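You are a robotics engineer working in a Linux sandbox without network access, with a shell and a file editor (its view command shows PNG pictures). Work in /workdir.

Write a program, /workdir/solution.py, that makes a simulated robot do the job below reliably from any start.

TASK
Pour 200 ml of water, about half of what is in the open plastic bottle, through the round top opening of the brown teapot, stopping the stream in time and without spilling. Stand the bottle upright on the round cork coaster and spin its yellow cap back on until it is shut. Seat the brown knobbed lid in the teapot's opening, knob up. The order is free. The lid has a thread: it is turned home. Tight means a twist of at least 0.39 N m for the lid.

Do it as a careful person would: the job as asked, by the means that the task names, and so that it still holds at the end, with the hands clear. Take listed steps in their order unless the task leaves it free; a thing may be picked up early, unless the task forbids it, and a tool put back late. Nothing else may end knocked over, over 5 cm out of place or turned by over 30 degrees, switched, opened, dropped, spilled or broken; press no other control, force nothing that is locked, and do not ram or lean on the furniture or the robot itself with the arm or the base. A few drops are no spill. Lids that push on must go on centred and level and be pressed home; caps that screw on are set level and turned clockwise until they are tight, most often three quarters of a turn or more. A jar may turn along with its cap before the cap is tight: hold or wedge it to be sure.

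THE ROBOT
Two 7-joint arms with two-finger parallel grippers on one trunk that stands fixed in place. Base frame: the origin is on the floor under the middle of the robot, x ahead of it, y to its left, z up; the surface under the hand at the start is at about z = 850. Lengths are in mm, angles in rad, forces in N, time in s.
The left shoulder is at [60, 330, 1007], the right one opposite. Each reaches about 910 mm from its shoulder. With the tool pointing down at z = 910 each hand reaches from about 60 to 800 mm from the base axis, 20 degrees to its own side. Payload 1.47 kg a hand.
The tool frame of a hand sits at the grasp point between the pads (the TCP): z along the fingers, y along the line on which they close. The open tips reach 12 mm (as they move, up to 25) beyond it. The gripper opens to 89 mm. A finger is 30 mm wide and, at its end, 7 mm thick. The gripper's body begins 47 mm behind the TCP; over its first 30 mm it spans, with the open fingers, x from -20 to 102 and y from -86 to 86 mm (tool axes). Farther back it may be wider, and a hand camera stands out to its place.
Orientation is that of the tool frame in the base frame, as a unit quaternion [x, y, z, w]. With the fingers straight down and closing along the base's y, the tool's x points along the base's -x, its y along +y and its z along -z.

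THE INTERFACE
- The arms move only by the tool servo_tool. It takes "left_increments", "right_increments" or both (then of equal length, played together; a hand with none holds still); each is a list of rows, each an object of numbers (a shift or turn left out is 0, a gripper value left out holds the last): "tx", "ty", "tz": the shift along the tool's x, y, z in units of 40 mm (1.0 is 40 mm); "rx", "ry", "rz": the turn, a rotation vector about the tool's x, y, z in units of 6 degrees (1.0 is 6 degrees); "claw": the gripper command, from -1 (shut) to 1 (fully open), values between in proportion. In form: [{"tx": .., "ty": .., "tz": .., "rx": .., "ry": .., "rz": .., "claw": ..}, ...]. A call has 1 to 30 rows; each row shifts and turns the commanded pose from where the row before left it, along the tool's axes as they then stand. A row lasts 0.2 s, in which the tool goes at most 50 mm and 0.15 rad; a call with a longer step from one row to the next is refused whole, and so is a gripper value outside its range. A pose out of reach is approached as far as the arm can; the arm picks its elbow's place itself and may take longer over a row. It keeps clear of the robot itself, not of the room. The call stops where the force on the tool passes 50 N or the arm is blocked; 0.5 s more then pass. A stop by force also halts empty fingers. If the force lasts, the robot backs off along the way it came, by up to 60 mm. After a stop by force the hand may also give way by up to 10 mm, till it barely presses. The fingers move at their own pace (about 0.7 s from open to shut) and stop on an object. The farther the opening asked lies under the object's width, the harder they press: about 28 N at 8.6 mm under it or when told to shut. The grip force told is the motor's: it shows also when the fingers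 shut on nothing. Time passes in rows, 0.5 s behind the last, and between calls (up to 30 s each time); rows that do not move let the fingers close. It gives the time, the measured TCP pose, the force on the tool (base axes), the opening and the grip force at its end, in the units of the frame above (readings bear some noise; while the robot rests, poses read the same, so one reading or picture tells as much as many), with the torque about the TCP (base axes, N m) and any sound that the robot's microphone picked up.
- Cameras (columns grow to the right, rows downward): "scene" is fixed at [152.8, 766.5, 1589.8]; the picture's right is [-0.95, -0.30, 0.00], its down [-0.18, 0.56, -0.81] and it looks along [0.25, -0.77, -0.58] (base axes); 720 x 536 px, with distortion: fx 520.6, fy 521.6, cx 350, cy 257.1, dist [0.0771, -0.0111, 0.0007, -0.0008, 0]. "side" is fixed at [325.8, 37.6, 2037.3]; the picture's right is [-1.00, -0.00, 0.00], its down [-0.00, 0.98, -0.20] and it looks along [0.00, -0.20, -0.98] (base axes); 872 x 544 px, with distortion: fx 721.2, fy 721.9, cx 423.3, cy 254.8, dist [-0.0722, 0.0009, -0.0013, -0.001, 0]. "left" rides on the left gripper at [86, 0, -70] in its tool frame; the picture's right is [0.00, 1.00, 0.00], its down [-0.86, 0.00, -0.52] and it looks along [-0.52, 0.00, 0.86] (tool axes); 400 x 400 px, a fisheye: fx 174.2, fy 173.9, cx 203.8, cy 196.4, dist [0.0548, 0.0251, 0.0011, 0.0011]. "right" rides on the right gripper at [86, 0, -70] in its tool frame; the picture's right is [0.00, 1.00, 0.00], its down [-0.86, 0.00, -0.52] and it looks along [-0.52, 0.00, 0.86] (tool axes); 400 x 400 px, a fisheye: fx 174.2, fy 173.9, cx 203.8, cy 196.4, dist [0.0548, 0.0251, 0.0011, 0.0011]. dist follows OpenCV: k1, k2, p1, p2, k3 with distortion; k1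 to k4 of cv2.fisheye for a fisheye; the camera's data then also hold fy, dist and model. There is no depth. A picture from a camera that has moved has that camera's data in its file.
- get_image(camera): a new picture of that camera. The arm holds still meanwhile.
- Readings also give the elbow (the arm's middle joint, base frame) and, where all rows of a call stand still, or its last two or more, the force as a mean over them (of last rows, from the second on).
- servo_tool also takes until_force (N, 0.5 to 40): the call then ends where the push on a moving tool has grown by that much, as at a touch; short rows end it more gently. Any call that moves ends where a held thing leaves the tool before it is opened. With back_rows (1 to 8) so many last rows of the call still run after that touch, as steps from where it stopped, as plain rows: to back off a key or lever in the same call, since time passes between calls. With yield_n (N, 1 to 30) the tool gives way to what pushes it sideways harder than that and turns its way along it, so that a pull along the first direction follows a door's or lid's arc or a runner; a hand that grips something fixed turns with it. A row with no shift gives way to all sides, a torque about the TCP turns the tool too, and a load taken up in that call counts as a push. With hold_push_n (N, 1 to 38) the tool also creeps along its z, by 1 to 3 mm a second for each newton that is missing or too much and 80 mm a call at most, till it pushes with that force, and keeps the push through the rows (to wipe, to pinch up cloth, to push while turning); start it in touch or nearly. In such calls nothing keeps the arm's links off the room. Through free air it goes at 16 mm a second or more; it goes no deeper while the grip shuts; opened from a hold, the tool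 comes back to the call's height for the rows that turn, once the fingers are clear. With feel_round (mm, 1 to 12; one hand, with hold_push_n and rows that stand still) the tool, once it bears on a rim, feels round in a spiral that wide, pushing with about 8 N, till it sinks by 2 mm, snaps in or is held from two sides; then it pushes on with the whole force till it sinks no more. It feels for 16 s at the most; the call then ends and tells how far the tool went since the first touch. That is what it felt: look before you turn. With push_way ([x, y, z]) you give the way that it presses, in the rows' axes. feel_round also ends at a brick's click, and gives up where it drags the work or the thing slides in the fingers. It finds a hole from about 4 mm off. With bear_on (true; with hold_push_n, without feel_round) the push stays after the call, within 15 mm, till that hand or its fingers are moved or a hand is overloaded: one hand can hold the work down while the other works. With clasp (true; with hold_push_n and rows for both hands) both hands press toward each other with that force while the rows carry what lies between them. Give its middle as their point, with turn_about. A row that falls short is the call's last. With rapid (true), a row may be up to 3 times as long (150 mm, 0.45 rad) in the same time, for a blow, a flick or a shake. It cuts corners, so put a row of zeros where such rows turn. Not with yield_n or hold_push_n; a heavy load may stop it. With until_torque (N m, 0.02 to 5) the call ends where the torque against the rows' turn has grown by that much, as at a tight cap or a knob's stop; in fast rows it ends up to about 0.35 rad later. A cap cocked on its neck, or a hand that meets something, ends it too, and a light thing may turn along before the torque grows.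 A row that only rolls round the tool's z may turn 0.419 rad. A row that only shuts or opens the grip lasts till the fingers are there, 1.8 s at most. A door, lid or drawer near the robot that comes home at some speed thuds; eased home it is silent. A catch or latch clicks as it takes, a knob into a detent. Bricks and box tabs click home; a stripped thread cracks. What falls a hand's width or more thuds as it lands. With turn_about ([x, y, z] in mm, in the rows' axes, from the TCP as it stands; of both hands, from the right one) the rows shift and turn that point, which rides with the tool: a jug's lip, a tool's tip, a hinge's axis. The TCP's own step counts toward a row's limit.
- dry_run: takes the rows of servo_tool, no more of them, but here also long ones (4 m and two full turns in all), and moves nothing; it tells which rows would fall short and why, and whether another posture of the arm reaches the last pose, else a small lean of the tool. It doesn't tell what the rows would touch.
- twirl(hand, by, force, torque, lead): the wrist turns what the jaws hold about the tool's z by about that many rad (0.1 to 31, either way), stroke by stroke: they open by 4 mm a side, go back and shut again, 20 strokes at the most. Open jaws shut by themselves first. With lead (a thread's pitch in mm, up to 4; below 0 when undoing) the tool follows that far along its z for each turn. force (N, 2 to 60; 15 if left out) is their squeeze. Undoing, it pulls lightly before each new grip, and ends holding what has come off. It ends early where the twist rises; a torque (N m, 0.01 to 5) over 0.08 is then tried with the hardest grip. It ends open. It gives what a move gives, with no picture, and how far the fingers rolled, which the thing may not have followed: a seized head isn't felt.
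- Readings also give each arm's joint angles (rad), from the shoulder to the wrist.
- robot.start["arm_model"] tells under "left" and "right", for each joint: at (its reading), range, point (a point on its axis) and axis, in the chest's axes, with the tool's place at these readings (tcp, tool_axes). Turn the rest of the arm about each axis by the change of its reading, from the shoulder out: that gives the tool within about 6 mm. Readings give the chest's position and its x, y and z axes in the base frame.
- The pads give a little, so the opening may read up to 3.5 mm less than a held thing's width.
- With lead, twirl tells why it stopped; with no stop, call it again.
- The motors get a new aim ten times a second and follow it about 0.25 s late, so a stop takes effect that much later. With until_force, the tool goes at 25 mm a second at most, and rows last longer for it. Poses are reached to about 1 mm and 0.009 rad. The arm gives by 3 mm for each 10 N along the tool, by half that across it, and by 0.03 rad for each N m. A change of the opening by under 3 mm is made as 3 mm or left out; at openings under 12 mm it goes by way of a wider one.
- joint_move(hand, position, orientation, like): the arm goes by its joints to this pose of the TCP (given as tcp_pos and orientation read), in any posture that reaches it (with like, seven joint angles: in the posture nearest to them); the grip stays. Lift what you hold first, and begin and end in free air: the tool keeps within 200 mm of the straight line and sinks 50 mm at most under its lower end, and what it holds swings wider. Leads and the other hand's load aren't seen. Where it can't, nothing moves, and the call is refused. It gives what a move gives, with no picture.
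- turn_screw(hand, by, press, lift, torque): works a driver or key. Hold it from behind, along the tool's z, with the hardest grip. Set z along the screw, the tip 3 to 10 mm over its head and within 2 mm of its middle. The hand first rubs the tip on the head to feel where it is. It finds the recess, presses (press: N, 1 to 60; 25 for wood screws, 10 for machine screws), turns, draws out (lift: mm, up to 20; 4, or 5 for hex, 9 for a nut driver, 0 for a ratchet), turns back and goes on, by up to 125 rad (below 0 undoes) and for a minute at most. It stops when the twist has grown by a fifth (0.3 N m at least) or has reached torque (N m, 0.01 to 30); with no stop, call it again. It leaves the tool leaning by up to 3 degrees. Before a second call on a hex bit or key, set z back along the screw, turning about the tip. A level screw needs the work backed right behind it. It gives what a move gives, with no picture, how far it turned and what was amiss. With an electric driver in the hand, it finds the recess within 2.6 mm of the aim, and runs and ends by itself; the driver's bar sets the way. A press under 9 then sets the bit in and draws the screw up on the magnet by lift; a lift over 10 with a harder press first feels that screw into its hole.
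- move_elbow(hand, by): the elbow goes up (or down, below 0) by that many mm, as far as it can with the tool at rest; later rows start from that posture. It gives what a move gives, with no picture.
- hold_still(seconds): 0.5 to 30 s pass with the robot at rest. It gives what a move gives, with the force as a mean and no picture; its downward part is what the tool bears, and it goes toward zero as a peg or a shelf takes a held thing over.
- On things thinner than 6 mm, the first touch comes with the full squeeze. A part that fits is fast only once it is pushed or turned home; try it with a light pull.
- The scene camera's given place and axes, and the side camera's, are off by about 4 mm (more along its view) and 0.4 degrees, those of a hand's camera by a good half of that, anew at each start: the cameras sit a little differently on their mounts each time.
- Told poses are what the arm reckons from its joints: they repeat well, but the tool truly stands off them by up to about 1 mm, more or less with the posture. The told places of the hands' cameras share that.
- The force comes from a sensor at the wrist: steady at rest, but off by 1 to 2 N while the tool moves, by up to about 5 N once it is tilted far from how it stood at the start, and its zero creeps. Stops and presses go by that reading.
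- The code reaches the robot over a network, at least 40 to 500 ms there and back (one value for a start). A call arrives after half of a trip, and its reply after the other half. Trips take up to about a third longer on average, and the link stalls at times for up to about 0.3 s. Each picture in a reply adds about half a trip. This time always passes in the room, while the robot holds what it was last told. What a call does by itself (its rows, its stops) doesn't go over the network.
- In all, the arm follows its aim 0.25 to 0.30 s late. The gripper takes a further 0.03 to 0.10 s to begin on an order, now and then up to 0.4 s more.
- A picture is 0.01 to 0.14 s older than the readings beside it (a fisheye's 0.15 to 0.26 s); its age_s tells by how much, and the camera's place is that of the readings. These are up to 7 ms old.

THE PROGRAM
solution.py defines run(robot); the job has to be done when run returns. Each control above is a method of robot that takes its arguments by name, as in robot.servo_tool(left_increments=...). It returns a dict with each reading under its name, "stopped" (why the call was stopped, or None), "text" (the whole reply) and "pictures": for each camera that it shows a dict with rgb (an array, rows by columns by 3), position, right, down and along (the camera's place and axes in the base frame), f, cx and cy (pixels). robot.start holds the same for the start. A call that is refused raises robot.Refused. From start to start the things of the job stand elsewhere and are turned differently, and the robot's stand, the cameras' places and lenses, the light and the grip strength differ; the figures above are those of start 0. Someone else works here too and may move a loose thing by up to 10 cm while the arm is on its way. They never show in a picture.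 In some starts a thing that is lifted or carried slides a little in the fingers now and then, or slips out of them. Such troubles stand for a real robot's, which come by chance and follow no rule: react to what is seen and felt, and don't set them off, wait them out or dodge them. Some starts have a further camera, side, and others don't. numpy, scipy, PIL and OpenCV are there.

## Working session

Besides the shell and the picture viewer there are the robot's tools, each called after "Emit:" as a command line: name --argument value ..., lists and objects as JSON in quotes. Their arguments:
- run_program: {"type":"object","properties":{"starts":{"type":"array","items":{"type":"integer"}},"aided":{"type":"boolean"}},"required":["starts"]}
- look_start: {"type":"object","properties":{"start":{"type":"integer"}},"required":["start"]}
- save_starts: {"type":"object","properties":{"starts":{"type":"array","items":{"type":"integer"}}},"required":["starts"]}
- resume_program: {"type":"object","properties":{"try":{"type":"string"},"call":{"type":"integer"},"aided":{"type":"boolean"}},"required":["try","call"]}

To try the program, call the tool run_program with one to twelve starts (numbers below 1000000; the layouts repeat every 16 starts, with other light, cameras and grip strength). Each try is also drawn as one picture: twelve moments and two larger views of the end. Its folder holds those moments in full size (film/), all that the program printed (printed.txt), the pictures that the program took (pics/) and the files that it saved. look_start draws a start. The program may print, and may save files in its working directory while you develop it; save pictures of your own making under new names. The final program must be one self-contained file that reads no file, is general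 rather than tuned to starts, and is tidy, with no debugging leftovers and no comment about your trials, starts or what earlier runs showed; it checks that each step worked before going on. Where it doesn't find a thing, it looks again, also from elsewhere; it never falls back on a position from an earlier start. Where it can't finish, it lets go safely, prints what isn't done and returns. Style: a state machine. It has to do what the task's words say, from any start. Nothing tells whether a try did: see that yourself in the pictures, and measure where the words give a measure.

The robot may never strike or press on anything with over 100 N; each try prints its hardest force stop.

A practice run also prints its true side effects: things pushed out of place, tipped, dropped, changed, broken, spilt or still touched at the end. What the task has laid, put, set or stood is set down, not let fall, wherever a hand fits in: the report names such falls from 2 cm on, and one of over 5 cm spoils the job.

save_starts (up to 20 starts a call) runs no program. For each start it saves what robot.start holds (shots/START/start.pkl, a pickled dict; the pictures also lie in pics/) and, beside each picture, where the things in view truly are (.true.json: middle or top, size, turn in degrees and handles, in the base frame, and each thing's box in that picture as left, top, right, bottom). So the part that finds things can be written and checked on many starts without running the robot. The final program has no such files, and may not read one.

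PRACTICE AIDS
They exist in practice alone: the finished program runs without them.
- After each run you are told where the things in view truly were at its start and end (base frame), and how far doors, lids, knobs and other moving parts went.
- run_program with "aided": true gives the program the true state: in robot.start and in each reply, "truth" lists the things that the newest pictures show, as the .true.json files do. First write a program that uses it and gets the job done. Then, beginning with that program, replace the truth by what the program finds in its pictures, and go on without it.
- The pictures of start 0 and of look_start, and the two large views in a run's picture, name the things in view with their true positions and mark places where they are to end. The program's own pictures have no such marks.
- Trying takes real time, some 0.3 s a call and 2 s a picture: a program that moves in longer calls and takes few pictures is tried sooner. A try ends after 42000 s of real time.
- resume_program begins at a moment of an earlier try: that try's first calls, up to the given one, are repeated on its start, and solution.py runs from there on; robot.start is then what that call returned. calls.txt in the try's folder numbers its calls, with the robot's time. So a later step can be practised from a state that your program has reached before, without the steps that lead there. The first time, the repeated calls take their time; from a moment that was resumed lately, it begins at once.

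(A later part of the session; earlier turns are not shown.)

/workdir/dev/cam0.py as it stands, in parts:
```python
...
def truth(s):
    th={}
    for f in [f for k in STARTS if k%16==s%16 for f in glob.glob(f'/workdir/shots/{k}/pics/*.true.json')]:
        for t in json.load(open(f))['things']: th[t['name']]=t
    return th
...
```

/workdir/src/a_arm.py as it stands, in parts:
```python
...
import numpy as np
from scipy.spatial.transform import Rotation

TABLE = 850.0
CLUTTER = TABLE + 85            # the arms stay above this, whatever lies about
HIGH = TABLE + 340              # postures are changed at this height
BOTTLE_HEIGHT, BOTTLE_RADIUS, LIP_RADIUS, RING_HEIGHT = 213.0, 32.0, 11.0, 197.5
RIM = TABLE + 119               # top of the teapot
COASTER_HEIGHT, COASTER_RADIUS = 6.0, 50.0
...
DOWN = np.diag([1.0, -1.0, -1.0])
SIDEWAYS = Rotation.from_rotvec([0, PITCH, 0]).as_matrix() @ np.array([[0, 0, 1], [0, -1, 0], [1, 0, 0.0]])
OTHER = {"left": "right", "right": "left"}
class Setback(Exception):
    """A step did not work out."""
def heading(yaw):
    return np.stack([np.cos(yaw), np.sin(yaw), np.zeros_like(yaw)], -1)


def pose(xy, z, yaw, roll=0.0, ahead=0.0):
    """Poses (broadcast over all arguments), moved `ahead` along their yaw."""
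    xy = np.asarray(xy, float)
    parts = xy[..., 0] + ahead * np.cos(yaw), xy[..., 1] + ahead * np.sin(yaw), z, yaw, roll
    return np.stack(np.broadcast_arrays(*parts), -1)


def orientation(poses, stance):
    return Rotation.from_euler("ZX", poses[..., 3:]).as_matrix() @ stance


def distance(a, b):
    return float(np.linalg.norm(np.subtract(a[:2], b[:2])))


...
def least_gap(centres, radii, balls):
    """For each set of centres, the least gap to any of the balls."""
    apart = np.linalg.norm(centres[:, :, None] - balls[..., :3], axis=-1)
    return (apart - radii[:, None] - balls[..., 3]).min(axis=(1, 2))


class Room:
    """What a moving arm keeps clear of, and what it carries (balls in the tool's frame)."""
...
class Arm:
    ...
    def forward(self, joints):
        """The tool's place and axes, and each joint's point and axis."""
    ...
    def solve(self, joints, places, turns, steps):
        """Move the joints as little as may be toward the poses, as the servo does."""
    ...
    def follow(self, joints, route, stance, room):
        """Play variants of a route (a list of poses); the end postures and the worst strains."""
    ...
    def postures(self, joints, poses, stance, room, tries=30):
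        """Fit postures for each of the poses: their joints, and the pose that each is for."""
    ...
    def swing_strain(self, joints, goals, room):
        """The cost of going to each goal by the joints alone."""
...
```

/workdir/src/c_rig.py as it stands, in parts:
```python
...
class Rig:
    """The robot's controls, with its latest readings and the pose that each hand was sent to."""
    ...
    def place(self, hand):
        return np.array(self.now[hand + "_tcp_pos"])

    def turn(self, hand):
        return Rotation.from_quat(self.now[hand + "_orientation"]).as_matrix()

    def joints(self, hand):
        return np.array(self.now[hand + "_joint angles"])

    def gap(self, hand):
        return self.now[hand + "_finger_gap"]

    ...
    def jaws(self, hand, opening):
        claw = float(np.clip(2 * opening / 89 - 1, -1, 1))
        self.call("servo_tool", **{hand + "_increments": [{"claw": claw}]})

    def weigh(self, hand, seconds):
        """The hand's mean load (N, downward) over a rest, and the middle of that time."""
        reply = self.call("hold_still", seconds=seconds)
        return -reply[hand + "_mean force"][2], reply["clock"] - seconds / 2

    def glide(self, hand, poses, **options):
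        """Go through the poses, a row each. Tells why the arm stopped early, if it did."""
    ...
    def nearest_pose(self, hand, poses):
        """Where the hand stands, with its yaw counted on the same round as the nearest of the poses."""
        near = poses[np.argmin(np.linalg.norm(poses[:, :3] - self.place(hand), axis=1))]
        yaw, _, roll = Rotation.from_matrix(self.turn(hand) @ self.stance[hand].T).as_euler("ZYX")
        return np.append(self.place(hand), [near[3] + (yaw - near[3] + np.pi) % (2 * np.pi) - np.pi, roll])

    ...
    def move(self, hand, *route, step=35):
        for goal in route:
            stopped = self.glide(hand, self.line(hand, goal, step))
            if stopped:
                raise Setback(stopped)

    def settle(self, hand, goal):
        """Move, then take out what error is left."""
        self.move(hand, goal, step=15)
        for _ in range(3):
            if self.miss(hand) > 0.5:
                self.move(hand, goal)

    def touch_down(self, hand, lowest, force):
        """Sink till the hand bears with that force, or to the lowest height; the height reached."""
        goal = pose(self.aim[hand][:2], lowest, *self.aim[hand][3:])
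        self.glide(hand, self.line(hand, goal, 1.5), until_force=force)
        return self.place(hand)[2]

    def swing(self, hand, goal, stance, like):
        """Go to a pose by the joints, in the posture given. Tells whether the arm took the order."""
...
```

```bash
cd /workdir && cat > src/d_job.py <<'EOF'
# ------------------------------------------------------------------------------------- job

DOSE = 200.0                    # ml
NEWTONS_PER_ML = 0.00981
TIGHT = 0.39                    # N m
THREAD_PITCH = 3.0

GRIP_HEIGHT, GRIP_DEPTH = 115.0, 5.0    # the bottle's foot under, and its axis beyond, the grasp point
STAND_OFF = 75.0                # the open fingers are clear of the bottle this far back
CARRY = RIM + GRIP_HEIGHT + 21  # the held bottle clears the teapot
LOOK_TILT, DRY_TILT, LAST_TILT = np.radians([55, 64, 100])
LID_GRIP, CAP_GRIP = 50.0, 27.5         # height of the grasp point over the thing's underside
LID_SINK, CAP_SINK = 10.0, 11.5         # how far each reaches down past its rim when home
WIDTHS = {"bottle": (46, 66), "lid": (14, 25), "cap": (26, 36)}
YAWS = np.radians(np.arange(-180, 180, 15.0))
ATTEMPTS = 4


def variants(*choices):
    return [grid.ravel() for grid in np.meshgrid(*choices, indexing="ij")]


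def teapot_balls(xy, spout):
    balls = [[*xy, TABLE + 55, 72]]
    balls += [[*(xy + 28 * way[:2]), RIM - 19, 22] for way in heading(np.arange(6) * np.pi / 3)]
    for out, height, radius in ((-90, 65, 38), (85, 60, 24), (105, 85, 18), (120, 105, 16)):
        balls.append([*(xy + out * heading(spout)[:2]), TABLE + height, radius])
    return np.array(balls)


BOTTLE_BALLS = np.array([[30, 34], [65, 34], [100, 34], [135, 32], [170, 22], [200, 18.0]])  # height, radius


class Job:
    """The state machine. Each state does one step, checks it and names the next state."""

    def __init__(self, robot):
        self.rig = Rig(robot)
        self.eye = Eye(self.rig)
        self.at = {}
        self.spout = 0.0
        self.held = {hand: None for hand in OTHER}
        self.taken_from = {}
        self.first_seen_in_hand = {}
        self.slide = {hand: np.zeros(3) for hand in OTHER}
        self.poured = 0.0
        self.done = dict.fromkeys(("pour", "stand", "lid", "cap"), False)
        self.setbacks = dict.fromkeys(self.done, 0)
        self.goal = "pour"

    # --- planning

    def bottle_foot(self):
        on_coaster = "coaster" in self.at and distance(self.at["bottle"], self.at["coaster"]) < COASTER_RADIUS
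        return TABLE + COASTER_HEIGHT * on_coaster

    def room(self, hand, floor=CLUTTER - 15, ignoring=None, bottle_in_hand=False):
        """The surroundings of one arm as they stand now."""
        things = [[0, 0, 0, 1.0]]
        load = None
        if "teapot" in self.at and ignoring != "teapot":
            things.extend(teapot_balls(self.at["teapot"], self.spout))
        if bottle_in_hand or self.held[hand] == "bottle":
            centres = [[GRIP_DEPTH, 0, height - GRIP_HEIGHT] for height in BOTTLE_BALLS[:, 0]] @ SIDEWAYS
            load = np.column_stack([centres, BOTTLE_BALLS[:, 1]])
        elif "bottle" in self.at and ignoring != "bottle":
            things.extend([*self.at["bottle"], TABLE + height + 3, radius] for height, radius in BOTTLE_BALLS)
        return Room(np.array(things), self.rig.balls(OTHER[hand]), floor, load)

    def swing_to(self, hand, stance, route, room, liking=0.0, sequel=None):
        """Of a route's variants choose the easiest, and bring the empty hand to its first pose."""
        self.rise(hand)
        arm, joints = self.rig.arms[hand], self.rig.joints(hand)
        route = np.stack(np.broadcast_arrays(*route))
        starts, which = arm.postures(joints, route[0], stance, room)
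        if len(starts):
            ends, cost = arm.follow(starts, route[:, which], stance, room)
            cost += arm.swing_strain(joints, starts, self.room(hand))
            cost += np.broadcast_to(liking, route.shape[1])[which]
            best = np.argsort(cost)
            best = best[np.isfinite(cost[best])]
            if sequel and len(best):
                best = best[np.sort(np.concatenate([np.flatnonzero(which[best] == k)[:3] for k in set(which)]))][:48]
                total = cost[best] + np.minimum(sequel(ends[best], route[-1, which[best]]), 50)
                best = best[np.argsort(total)]
            for k in best[:8]:
                if self.rig.swing(hand, route[0, which[k]], stance, starts[k]):
                    return route[:, which[k]]
        raise Setback("the %s arm has no clear way there" % hand)

    def choose(self, hand, route, room, liking=0.0, sequel=None):
        """Of a route's variants, the easiest one to follow from where the hand is."""
        route = np.stack(np.broadcast_arrays(*route))
        joints = np.tile(self.rig.joints(hand), (route.shape[1], 1))
        ends, cost = self.rig.arms[hand].follow(joints, [self.rig.aim[hand], *route], self.rig.stance[hand], room)
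        cost += liking + 0.04 * np.abs(route[0, :, 3] - self.rig.aim[hand][3])
        best = np.argsort(cost)[:24]
        best = best[np.isfinite(cost[best])]
        if not len(best):
            raise Setback("the %s arm has no clear way there" % hand)
        if sequel:
            best = best[np.argsort(cost[best] + np.minimum(sequel(ends[best], route[-1, best]), 50))]
        return route[:, best[0]]

    def pour_pose(self, yaw, roll):
        """The hand's pose that keeps the tilted bottle's lip just over the teapot's opening."""
        tilt, toward = np.abs(roll), np.sign(roll)[..., None] * heading(yaw - np.pi / 2)
        ahead, _, rise = SIDEWAYS @ self.slide["right"] + [GRIP_DEPTH, 0, BOTTLE_HEIGHT - GRIP_HEIGHT]
        lip_out = rise * np.sin(tilt) + LIP_RADIUS * np.cos(tilt)
        lip_up = rise * np.cos(tilt) - LIP_RADIUS * np.sin(tilt)
        clear = np.interp(np.degrees(tilt), [55, 64, 72, 85, 100], [100, 68, 48, 30, 24])
        xy = self.at["teapot"] - (lip_out + 12)[..., None] * toward
        return pose(xy, RIM + clear - lip_up, yaw, roll, -ahead)

    def pour_route(self, yaw, side):
        """Carry the bottle near the teapot, lean it to look past it, pour, and stand it up again."""
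        leaning = self.pour_pose(yaw, side * LOOK_TILT)
        xy = leaning[..., :2]
        tilts = [self.pour_pose(yaw, side * tilt) for tilt in np.radians([64, 72, 85, 98])]
        return [pose(xy, CARRY, yaw, 0, -80), pose(xy, CARRY, yaw, side * LOOK_TILT, -80),
                pose(xy, CARRY - 40, yaw, side * LOOK_TILT), *tilts, tilts[0],
                pose(xy, CARRY, yaw, side * LOOK_TILT), pose(xy, CARRY, yaw)]

    @staticmethod
    def stand_route(xy, foot, yaw):
        """Carry the bottle to a place, lower it and draw back."""
        return [pose(xy, CARRY, yaw, 0, -GRIP_DEPTH), pose(xy, foot + GRIP_HEIGHT, yaw, 0, -GRIP_DEPTH),
                pose(xy, foot + GRIP_HEIGHT, yaw, 0, -STAND_OFF), pose(xy, HIGH, yaw, 0, -STAND_OFF)]

    def cost_of_standing(self, joints, poses):
        k, turn = variants(np.arange(len(joints)), np.radians(np.arange(-150, 151, 30)))
        route = self.stand_route(self.at.get("coaster", self.at["bottle"]), TABLE, poses[k, 3] + turn)
        room = self.room("right", bottle_in_hand=True)
        _, cost = self.rig.arms["right"].follow(joints[k], [poses[k], *route[:2]], SIDEWAYS, room)
        return (cost + 0.04 * np.abs(turn)).reshape(len(joints), -1).min(1)

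    def cost_of_pouring(self, joints, poses):
        k, turn, side = variants(np.arange(len(joints)), np.radians(np.arange(-150, 151, 25)), [-1, 1])
        route = self.pour_route(poses[k, 3] + turn, side)
        room = self.room("right", floor=TABLE + 42, bottle_in_hand=True)
        ends, cost = self.rig.arms["right"].follow(joints[k], [poses[k], *route], SIDEWAYS, room)
        cost = (cost + 0.04 * np.abs(turn)).reshape(len(joints), -1)
        best = np.arange(len(joints)) * cost.shape[1] + cost.argmin(1)
        return cost.min(1) + np.minimum(self.cost_of_standing(ends[best], route[-1][best]), 20)

    # --- small acts

    def rise(self, hand):
        aim = self.rig.aim[hand]
        if aim[2] < HIGH - 30:
            self.rig.move(hand, pose(aim[:2], HIGH, *aim[3:]))

    def park(self, hand):
        """Out to the hand's own side, its camera looking in over the work."""
        side = 1 if hand == "left" else -1
        x, y, yaw = variants([260, 330, 400], [520, 570], side * np.radians([60, 90, 120]))
        spots = np.column_stack([x, side * y])
        self.rise(hand)
        if self.held[hand]:
            k, turn = variants(np.arange(len(spots)), YAWS)
            route = self.choose(hand, [pose(spots[k], TABLE + 440, self.rig.aim[hand][3] + turn)], self.room(hand))
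            self.rig.move(hand, *route)
        elif side * self.rig.aim[hand][1] < 510 or self.rig.stance[hand] is SIDEWAYS:
            self.swing_to(hand, DOWN, [pose(spots, TABLE + 440, yaw)], self.room(hand), (570 - y) / 300)

    def see(self, hand, name, foot=TABLE):
        """Take a new picture of a thing and note where it is; how far that is from before."""
        spot = self.eye.locate(hand, name, self.at[name], foot)
        if spot is None:
            raise Setback("the %s is not to be seen where it was" % name)
        moved, self.at[name] = distance(spot, self.at[name]), spot
        return moved

    def centre_on(self, hand, name, looks, foot=TABLE):
        """Find a thing's middle from two opposite sides, so that the camera's own error cancels.

        The looks are poses planned for the place where the thing was thought to be.
        """
        planned = self.at[name]
        spots = []
        for look in looks:
            self.rig.move(hand, look)
            self.see(hand, name, foot)
            if distance(self.at[name], planned) > 25:
                raise Moved(name)
            spots.append(self.at[name])
        if distance(*spots) > 14:
            raise Moved(name)
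        self.at[name] = np.mean(spots, axis=0)

    def grip(self, hand, name):
        self.rig.jaws(hand, 0)
        self.held[hand] = name
        self.taken_from[hand] = self.rig.aim[hand]
        self.slide[hand] = np.zeros(3)
        self.first_seen_in_hand.pop(hand, None)
        self.check_grip(hand)

    def check_grip(self, hand):
        """Make sure that the thing is still held; note how far it has slid, and by how much more."""
        name = self.held[hand]
        narrowest, widest = WIDTHS[name]
        if not narrowest < self.rig.gap(hand) < widest:
            raise Setback("the %s is not in the fingers as it should be" % name)
        seen = self.eye.in_hand(hand, name, self.first_seen_in_hand.get(hand))
        if seen is None:
            return 0.0
        slide = seen - self.first_seen_in_hand.setdefault(hand, seen)
        more = float(np.linalg.norm(slide - self.slide[hand]))
        if more > 1.5:
            self.slide[hand] = slide
        return more

    def let_go(self, hand):
        aim = self.rig.aim[hand]
        sideways = self.rig.stance[hand] is SIDEWAYS
        self.rig.jaws(hand, 89 if sideways else 55)
        self.held[hand] = None
        if sideways:
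            self.rig.move(hand, pose(aim[:2], aim[2], aim[3], 0, GRIP_DEPTH - STAND_OFF), step=15)
        else:
            self.rig.move(hand, pose(aim[:2], aim[2] + 30, aim[3]), step=10)

    def grasp_bottle(self, sequel=None):
        """Close the right hand round the standing bottle, from the side."""
        rig, foot = self.rig, self.bottle_foot()
        height = foot + GRIP_HEIGHT
        rig.jaws("right", 89)
        xy = self.at["bottle"]
        route = [pose(xy, HIGH - 20, YAWS, 0, -STAND_OFF - 35), pose(xy, height + 100, YAWS, 0, -STAND_OFF - 20),
                 pose(xy, height, YAWS, 0, -STAND_OFF), pose(xy, height, YAWS, 0, -GRIP_DEPTH),
                 pose(xy, CARRY, YAWS, 0, -GRIP_DEPTH)]
        route = self.swing_to("right", SIDEWAYS, route, self.room("right", ignoring="bottle"), sequel=sequel)
        for waypoint in route[1:4]:
            self.see("right", "bottle", foot)
            if distance(self.at["bottle"], xy) > 20:
                raise Moved("bottle")
            rig.move("right", waypoint + [*(self.at["bottle"] - xy), 0, 0, 0], step=20)
        if self.see("right", "bottle", foot) > 9:
            rig.move("right", pose(rig.aim["right"][:2], height, route[0, 3], 0, GRIP_DEPTH - STAND_OFF), step=15)
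            raise Moved("bottle")
        rig.settle("right", pose(self.at["bottle"], height, route[0, 3], 0, -GRIP_DEPTH))
        self.grip("right", "bottle")

    def pinch(self, hand, name, grip_height):
        """Pick a small round thing off the table, from above."""
        rig, xy = self.rig, self.at[name]
        rig.jaws(hand, 60)
        yaw, half_turn, look = variants(YAWS[::2], [-np.pi, np.pi], [TABLE + 120, TABLE + 250])
        last = yaw + half_turn
        route = [pose(xy, HIGH, yaw), pose(xy, look, yaw), pose(xy, look, last),
                 pose(xy, TABLE + grip_height, last), pose(xy, HIGH, last)]
        route = self.swing_to(hand, DOWN, route, self.room(hand, floor=TABLE - 30), (look - TABLE) / 150)
        if self.see(hand, name) > 20:
            raise Moved(name)
        self.at[name] = xy
        self.centre_on(hand, name, route[1:3])
        xy, yaw = self.at[name], route[-1, 3]
        rig.move(hand, pose(xy, TABLE + grip_height + 30, yaw))
        if self.see(hand, name) > 9:
            raise Moved(name)
        self.at[name] = xy
        rig.settle(hand, pose(xy, TABLE + grip_height, yaw))
        self.grip(hand, name)
        rig.move(hand, pose(xy, TABLE + grip_height + 15, yaw), step=8)
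        self.check_grip(hand)

    def hold_over(self, hand, target, foot, home, look_height, aside):
        """Carry the held thing over its target, find the target's middle and line up on it."""
        rig, xy = self.rig, self.at[target]
        self.rise(hand)
        turn, half_turn = variants(np.radians(np.arange(-300, 301, 20)), [-np.pi, np.pi])
        yaw = rig.aim[hand][3] + turn
        last = yaw + half_turn
        route = [pose(xy, max(HIGH - 80, look_height + 20), yaw, 0, -aside), pose(xy, look_height, yaw, 0, -aside),
                 pose(xy, look_height, last, 0, -aside), pose(xy, home + 25, last), pose(xy, home, last)]
        route = self.choose(hand, route, self.room(hand, ignoring=target))
        rig.move(hand, route[0])
        self.check_grip(hand)
        self.centre_on(hand, target, route[1:3], foot)
        self.check_grip(hand)
        yaw = route[-1, 3]
        offset = orientation(route[-1], DOWN) @ self.slide[hand]
        rig.move(hand, pose(self.at[target] - offset[:2], home + 30 - offset[2], yaw))
        return self.at[target] - offset[:2], home - offset[2], yaw

    # --- states

    def survey(self):
        for name, xy in self.eye.survey(self.at).items():
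            self.at[name] = xy
        self.spout = self.eye.spout
        return self.next_step()

    def next_step(self):
        for self.goal, state in (("pour", "take_bottle"), ("stand", "take_bottle"), ("lid", "take_lid"), ("cap", "take_cap")):
            if not self.done[self.goal] and self.setbacks[self.goal] < ATTEMPTS:
                return state
        return "finish"

    def take_bottle(self):
        self.park("left")
        self.grasp_bottle(self.cost_of_pouring if self.goal == "pour" else self.cost_of_standing)
        aim = self.rig.aim["right"]
        self.rig.move("right", pose(aim[:2], aim[2] + 12, aim[3]), step=5)
        self.check_grip("right")
        self.rig.move("right", pose(aim[:2], CARRY, aim[3]), step=20)
        self.check_grip("right")
        return "pour" if self.goal == "pour" else "stand_bottle"

    def pour(self):
        rig = self.rig
        turn, side = variants(np.radians(np.arange(-170, 171, 10)), [-1, 1])
        room = self.room("right", floor=TABLE + 42)
        route = self.choose("right", self.pour_route(rig.aim["right"][3] + turn, side), room,
                            sequel=self.cost_of_standing)
        yaw, side = route[1, 3], np.sign(route[1, 4])
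        rig.move("right", *route[:2], step=22)
        self.check_grip("right")
        if self.see("right", "teapot") > 20:
            rig.move("right", route[0], step=22)
            raise Moved("teapot")
        rig.move("right", *self.pour_route(yaw, side)[2:4], step=15)
        self.check_grip("right")
        self.see("right", "teapot")
        rig.settle("right", self.pour_pose(yaw, side * DRY_TILT))
        self.dose(yaw, side)
        rig.move("right", *self.pour_route(yaw, side)[-2:], step=22)
        self.done["pour"] = True
        self.goal = "stand"
        return "stand_bottle"

    def stand_bottle(self):
        rig, foot = self.rig, TABLE + COASTER_HEIGHT
        self.check_grip("right")
        self.see("left", "coaster")
        xy = self.at["coaster"]
        yaws = rig.aim["right"][3] + np.radians(np.arange(-170, 171, 10))
        route = self.choose("right", self.stand_route(xy, foot, yaws), self.room("right"))
        rig.move("right", route[0], step=25)
        self.check_grip("right")
        if self.see("left", "coaster") > 15:
            raise Moved("coaster")
        ahead, _, rise = SIDEWAYS @ self.slide["right"]
        home = foot + GRIP_HEIGHT - rise
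        rig.move("right", pose(xy, home + 10, route[0, 3], 0, -GRIP_DEPTH - ahead), step=20)
        rig.touch_down("right", home - 12, 4)
        self.let_go("right")
        self.at["bottle"] = xy
        self.see("right", "bottle", foot)
        self.see("right", "coaster")
        self.done["stand"] = True
        return self.next_step()

    def take_lid(self):
        self.pinch("right", "lid", LID_GRIP)
        return "seat_lid"

    def seat_lid(self):
        rig = self.rig
        xy, home, yaw = self.hold_over("right", "teapot", TABLE, RIM - LID_SINK + LID_GRIP, RIM + 100, 55)
        rig.settle("right", pose(xy, home + LID_SINK + 5, yaw))
        rig.touch_down("right", home - 6, 4)
        self.let_go("right")
        self.done["lid"] = True
        return self.next_step()

    def take_cap(self):
        self.park("right")
        self.pinch("left", "cap", CAP_GRIP)
        self.park("left")
        return "steady_bottle"

    def steady_bottle(self):
        self.grasp_bottle(self.cost_of_crowding)
        return "screw_cap"

    def cost_of_crowding(self, joints, poses):
        """How near the steadying arm comes to the space that the left arm needs for the cap."""
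        top = np.array([*self.at["bottle"], TABLE + 470])
        shoulder = self.rig.arms["left"].point[1] + [0, 0, 200]
        needed = np.array([[*(top + share * (shoulder - top)), 120] for share in (0, 0.3, 0.6, 1)])
        centres, radii = self.rig.arms["right"].balls(joints)
        return 2 * np.maximum(0, 1 - least_gap(centres[:, :13], radii[:13], needed) / 100) ** 2

    def screw_cap(self):
        rig, foot = self.rig, self.bottle_foot()
        mouth = foot + BOTTLE_HEIGHT
        xy, home, yaw = self.hold_over("left", "bottle", foot, mouth - CAP_SINK + CAP_GRIP, mouth + 80, 15)
        rig.settle("left", pose(xy, home + CAP_SINK + 4, yaw))
        rig.touch_down("left", home - 2, 4)
        rig.call("twirl", hand="left", by=20, force=20, torque=0.5, lead=THREAD_PITCH)
        rig.aim["left"] = rig.nearest_pose("left", rig.aim["left"][None])
        self.let_go("left")
        self.rise("left")
        self.park("left")
        self.let_go("right")
        self.rise("right")
        self.done["cap"] = True
        return self.next_step()

    def run(self):
        state = "survey"
        while state != "finish":
            state = getattr(self, state)()


class Moved(Setback):
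    """A thing is no longer where the way to it was planned for."""


def run(robot):
    Job(robot).run()
EOF
cat > dev/eye_truth.py <<'EOF'
TRUE={'bottle':'water bottle','teapot':'teapot','lid':'teapot lid','cap':'lid','coaster':'coaster'}
class Eye:
    def __init__(s,rig): s.rig=rig
    def xy(s,n):
        t=s.rig.robot.truth[TRUE[n]]; c=np.array(t['centre'][:2])
        if n=='teapot': c=c+3.5*heading(np.radians(t['yaw']))[:2]; s.spout=np.radians(t['yaw']+180)
        return c
    def survey(s,at): return {n:s.xy(n) for n in TRUE}
    def locate(s,hand,name,near,foot):
        s.rig.robot.tag='loc_'+name; s.rig.call('get_image',camera=hand); return s.xy(name)
    def in_hand(s,hand,name,first):
        s.rig.robot.tag='hand_'+name; s.rig.call('get_image',camera=hand); return None
EOF
cat > dev/logwrap.py <<'EOF'

# ---- development wrapper
import pickle as _pickle, sys as _sys, time as _time, traceback as _tb
class Logged:
    def __init__(s,robot):
        s.r=robot; s.start=robot.start; s.Refused=robot.Refused; s.truth={}; s.log=[]; s.tag=''; s.n=0; s.t0=_time.time(); s.last=dict(robot.start)
        s.note(robot.start); s.log.append(dict(n=0,name='start',args={},tag='start',who='start',reply=robot.start))
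    def note(s,rep):
        for t in rep.get('truth') or []: s.truth[t['name']]=t
    def __getattr__(s,name):
        f=getattr(s.r,name)
        def call(**kw):
            who=[fr.name for fr in _tb.extract_stack() if fr.filename.endswith('solution.py') and fr.name not in ('run','call','<module>','glide')]
            try: rep=f(**kw)
            except s.Refused as e:
                s.n+=1; print('  REFUSED',name,who,e); raise
            s.n+=1; s.note(rep); s.last.update(rep)
            s.log.append(dict(n=s.n,name=name,args=kw,tag=s.tag,who='/'.join(who),reply=rep,now={k:v for k,v in s.last.items() if k not in('pictures','text','truth','arm_model')},truth=dict(s.truth))); s.tag=''
            if rep.get('stopped') and 'as much as was asked' not in rep['stopped']: print('  STOP',s.n,'/'.join(who),rep['stopped'][:150])
            if 'heard' in rep: print('  HEARD',s.n,'/'.join(who),rep['heard'])
            return rep
        return call
def run(robot):
    r=Logged(robot)
    try: MAIN(r)
    finally: _pickle.dump(r.log,open('log.pkl','wb'))
def MAIN(r): Job(r).run()
EOF
cat > dev/x1.py <<'EOF'
def dose(self,yaw,side):
    rig=self.rig; tilt=64; total=0
    def jig(n):
        o=[]
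        for i in range(n):
            rig.glide('right',[self.pour_pose(yaw,side*np.radians(64+(i%2)))]); o.append(rig.weigh('right',.6)[0])
        print('jig',np.round(o,2),np.mean(o)); return np.mean(o)
    w0=jig(16)
    for tilt,n in [(70,3),(74,4),(78,6),(81,8),(84,8),(87,8),(88.5,8)]:
        rig.glide('right',[self.pour_pose(yaw,side*np.radians(tilt))]); t=rig.now['clock']
        o=np.array([rig.weigh('right',.5) for i in range(n)]); print(tilt,t,o[:,0].round(2),(o[:,1]-t).round(2)[[0,-1]])
    rig.glide('right',[self.pour_pose(yaw,side*np.radians(t)) for t in (84,78,72,67,64)])
    print('poured',(w0-jig(16))/NEWTONS_PER_ML)
Job.dose=dose
EOF
cat src/a_arm.py dev/eye_truth.py src/c_rig.py src/d_job.py dev/logwrap.py dev/x1.py > solution.py
cat > dev/fake.py <<'EOF'
# offline stand-in for the robot: kinematics only, to try the planning on many layouts
import pickle, sys, time, numpy as np
exec(open('/workdir/dev/cam0.py').read())
def make(ns):
    Rot=ns['Rotation']
    class Fake:
        class Refused(Exception): pass
        def __init__(s,start,T):
            s.start=dict(start); s.arms={h:ns['Arm'](start,h) for h in ('left','right')}; s.q={h:s.arms[h].at.copy() for h in s.arms}
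            s.truth=T; s.gap={'left':89,'right':89}; s.clock=0; s.tag=''; s.job=None; s.trace=[]
        def rep(s):
            o=dict(stopped=None,clock=s.clock,text='')
            for h,a in s.arms.items():
                p,R,_,_=a.forward(s.q[h]); o[h+'_tcp_pos']=p[0].tolist(); o[h+'_orientation']=Rot.from_matrix(R[0]).as_quat().tolist()
                o[h+'_joint angles']=s.q[h].tolist(); o[h+'_finger_gap']=s.gap[h]; o[h+'_mean force']=[0,0,0]; o[h+'_force']=[0,0,0]; o[h+'_moment']=[0,0,0]
            return o
        def servo_tool(s,**kw):
            for h,a in s.arms.items():
                if h+'_increments' not in kw: continue
                p,R,_,_=a.forward(s.q[h]); p=p[0]; R=R[0]
                for r in kw[h+'_increments']:
                    t=40*np.array([r.get(k,0) for k in ('tx','ty','tz')]); w=np.radians(6)*np.array([r.get(k,0) for k in ('rx','ry','rz')])
                    assert np.linalg.norm(t)<=50 and np.linalg.norm(w)<=.15,(t,w)
                    p=p+R@t; R=R@Rot.from_rotvec(w).as_matrix(); s.clock+=.2
                    s.q[h]=a.solve(s.q[h][None],p[None],R[None],4)[0][0]
                    if 'claw' in r:
                        s.gap[h]=(r['claw']+1)*44.5
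                        if r['claw']<-.5: s.gap[h]=55 if abs(R[2,2])<.5 else (20 if h=='right' else 31)
            s.clock+=.5
            return s.rep()
        def joint_move(s,hand,position,orientation,like):
            s.trace.append((hand,np.round(like,1))); s.q[hand]=np.array(like); s.clock+=3; return s.rep()
        def __getattr__(s,n): return lambda **kw: s.rep()
    return Fake
EOF
cat > dev/t7.py <<'EOF'
exec(open('dev/fake.py').read())
ns={}; exec(''.join(open(f).read() for f in ['src/a_arm.py','dev/eye_truth.py','src/c_rig.py','src/d_job.py']),ns)
Fake=make(ns); Job=ns['Job']; Job.dose=lambda s,y,sd: print('   pour yaw %.0f side %d'%(np.degrees(y),sd),end='')
og=Job.let_go
def lg(s,h):
    if s.held[h]=='bottle': s.rig.robot.truth['water bottle']['centre'][:2]=list(s.rig.place(h)[:2]+5*ns['heading'](s.rig.aim[h][3])[:2])
    og(s,h)
Job.let_go=lg
for s in [int(a) for a in sys.argv[1:]] or range(16):
    f=Fake(pickle.load(open(f'shots/{s}/start.pkl','rb')),truth(s)); t=time.time(); j=Job(f)
    try: j.run(); print(' start',s,'ok %.1fs'%(time.time()-t),'sim',round(f.clock))
    except ns['Setback'] as e:
        import traceback; print(' start',s,'FAIL',e,[x.name for x in traceback.extract_tb(e.__traceback__)][2:])
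EOF
python3 dev/t7.py
```

```text
Traceback (most recent call last):
  File "/workdir/dev/t7.py", line 11, in <module>
    try: j.run(); print(' start',s,'ok %.1fs'%(time.time()-t),'sim',round(f.clock))
         ~~~~~^^
  File "<string>", line 734, in run
  File "<string>", line 632, in take_bottle
  File "<string>", line 562, in grasp_bottle
  File "<string>", line 413, in swing_to
  File "<string>", line 468, in cost_of_pouring
  File "<string>", line 446, in pour_route
  File "<string>", line 441, in pour_pose
ValueError: operands could not be broadcast together with shapes (2,) (494,3) 
```

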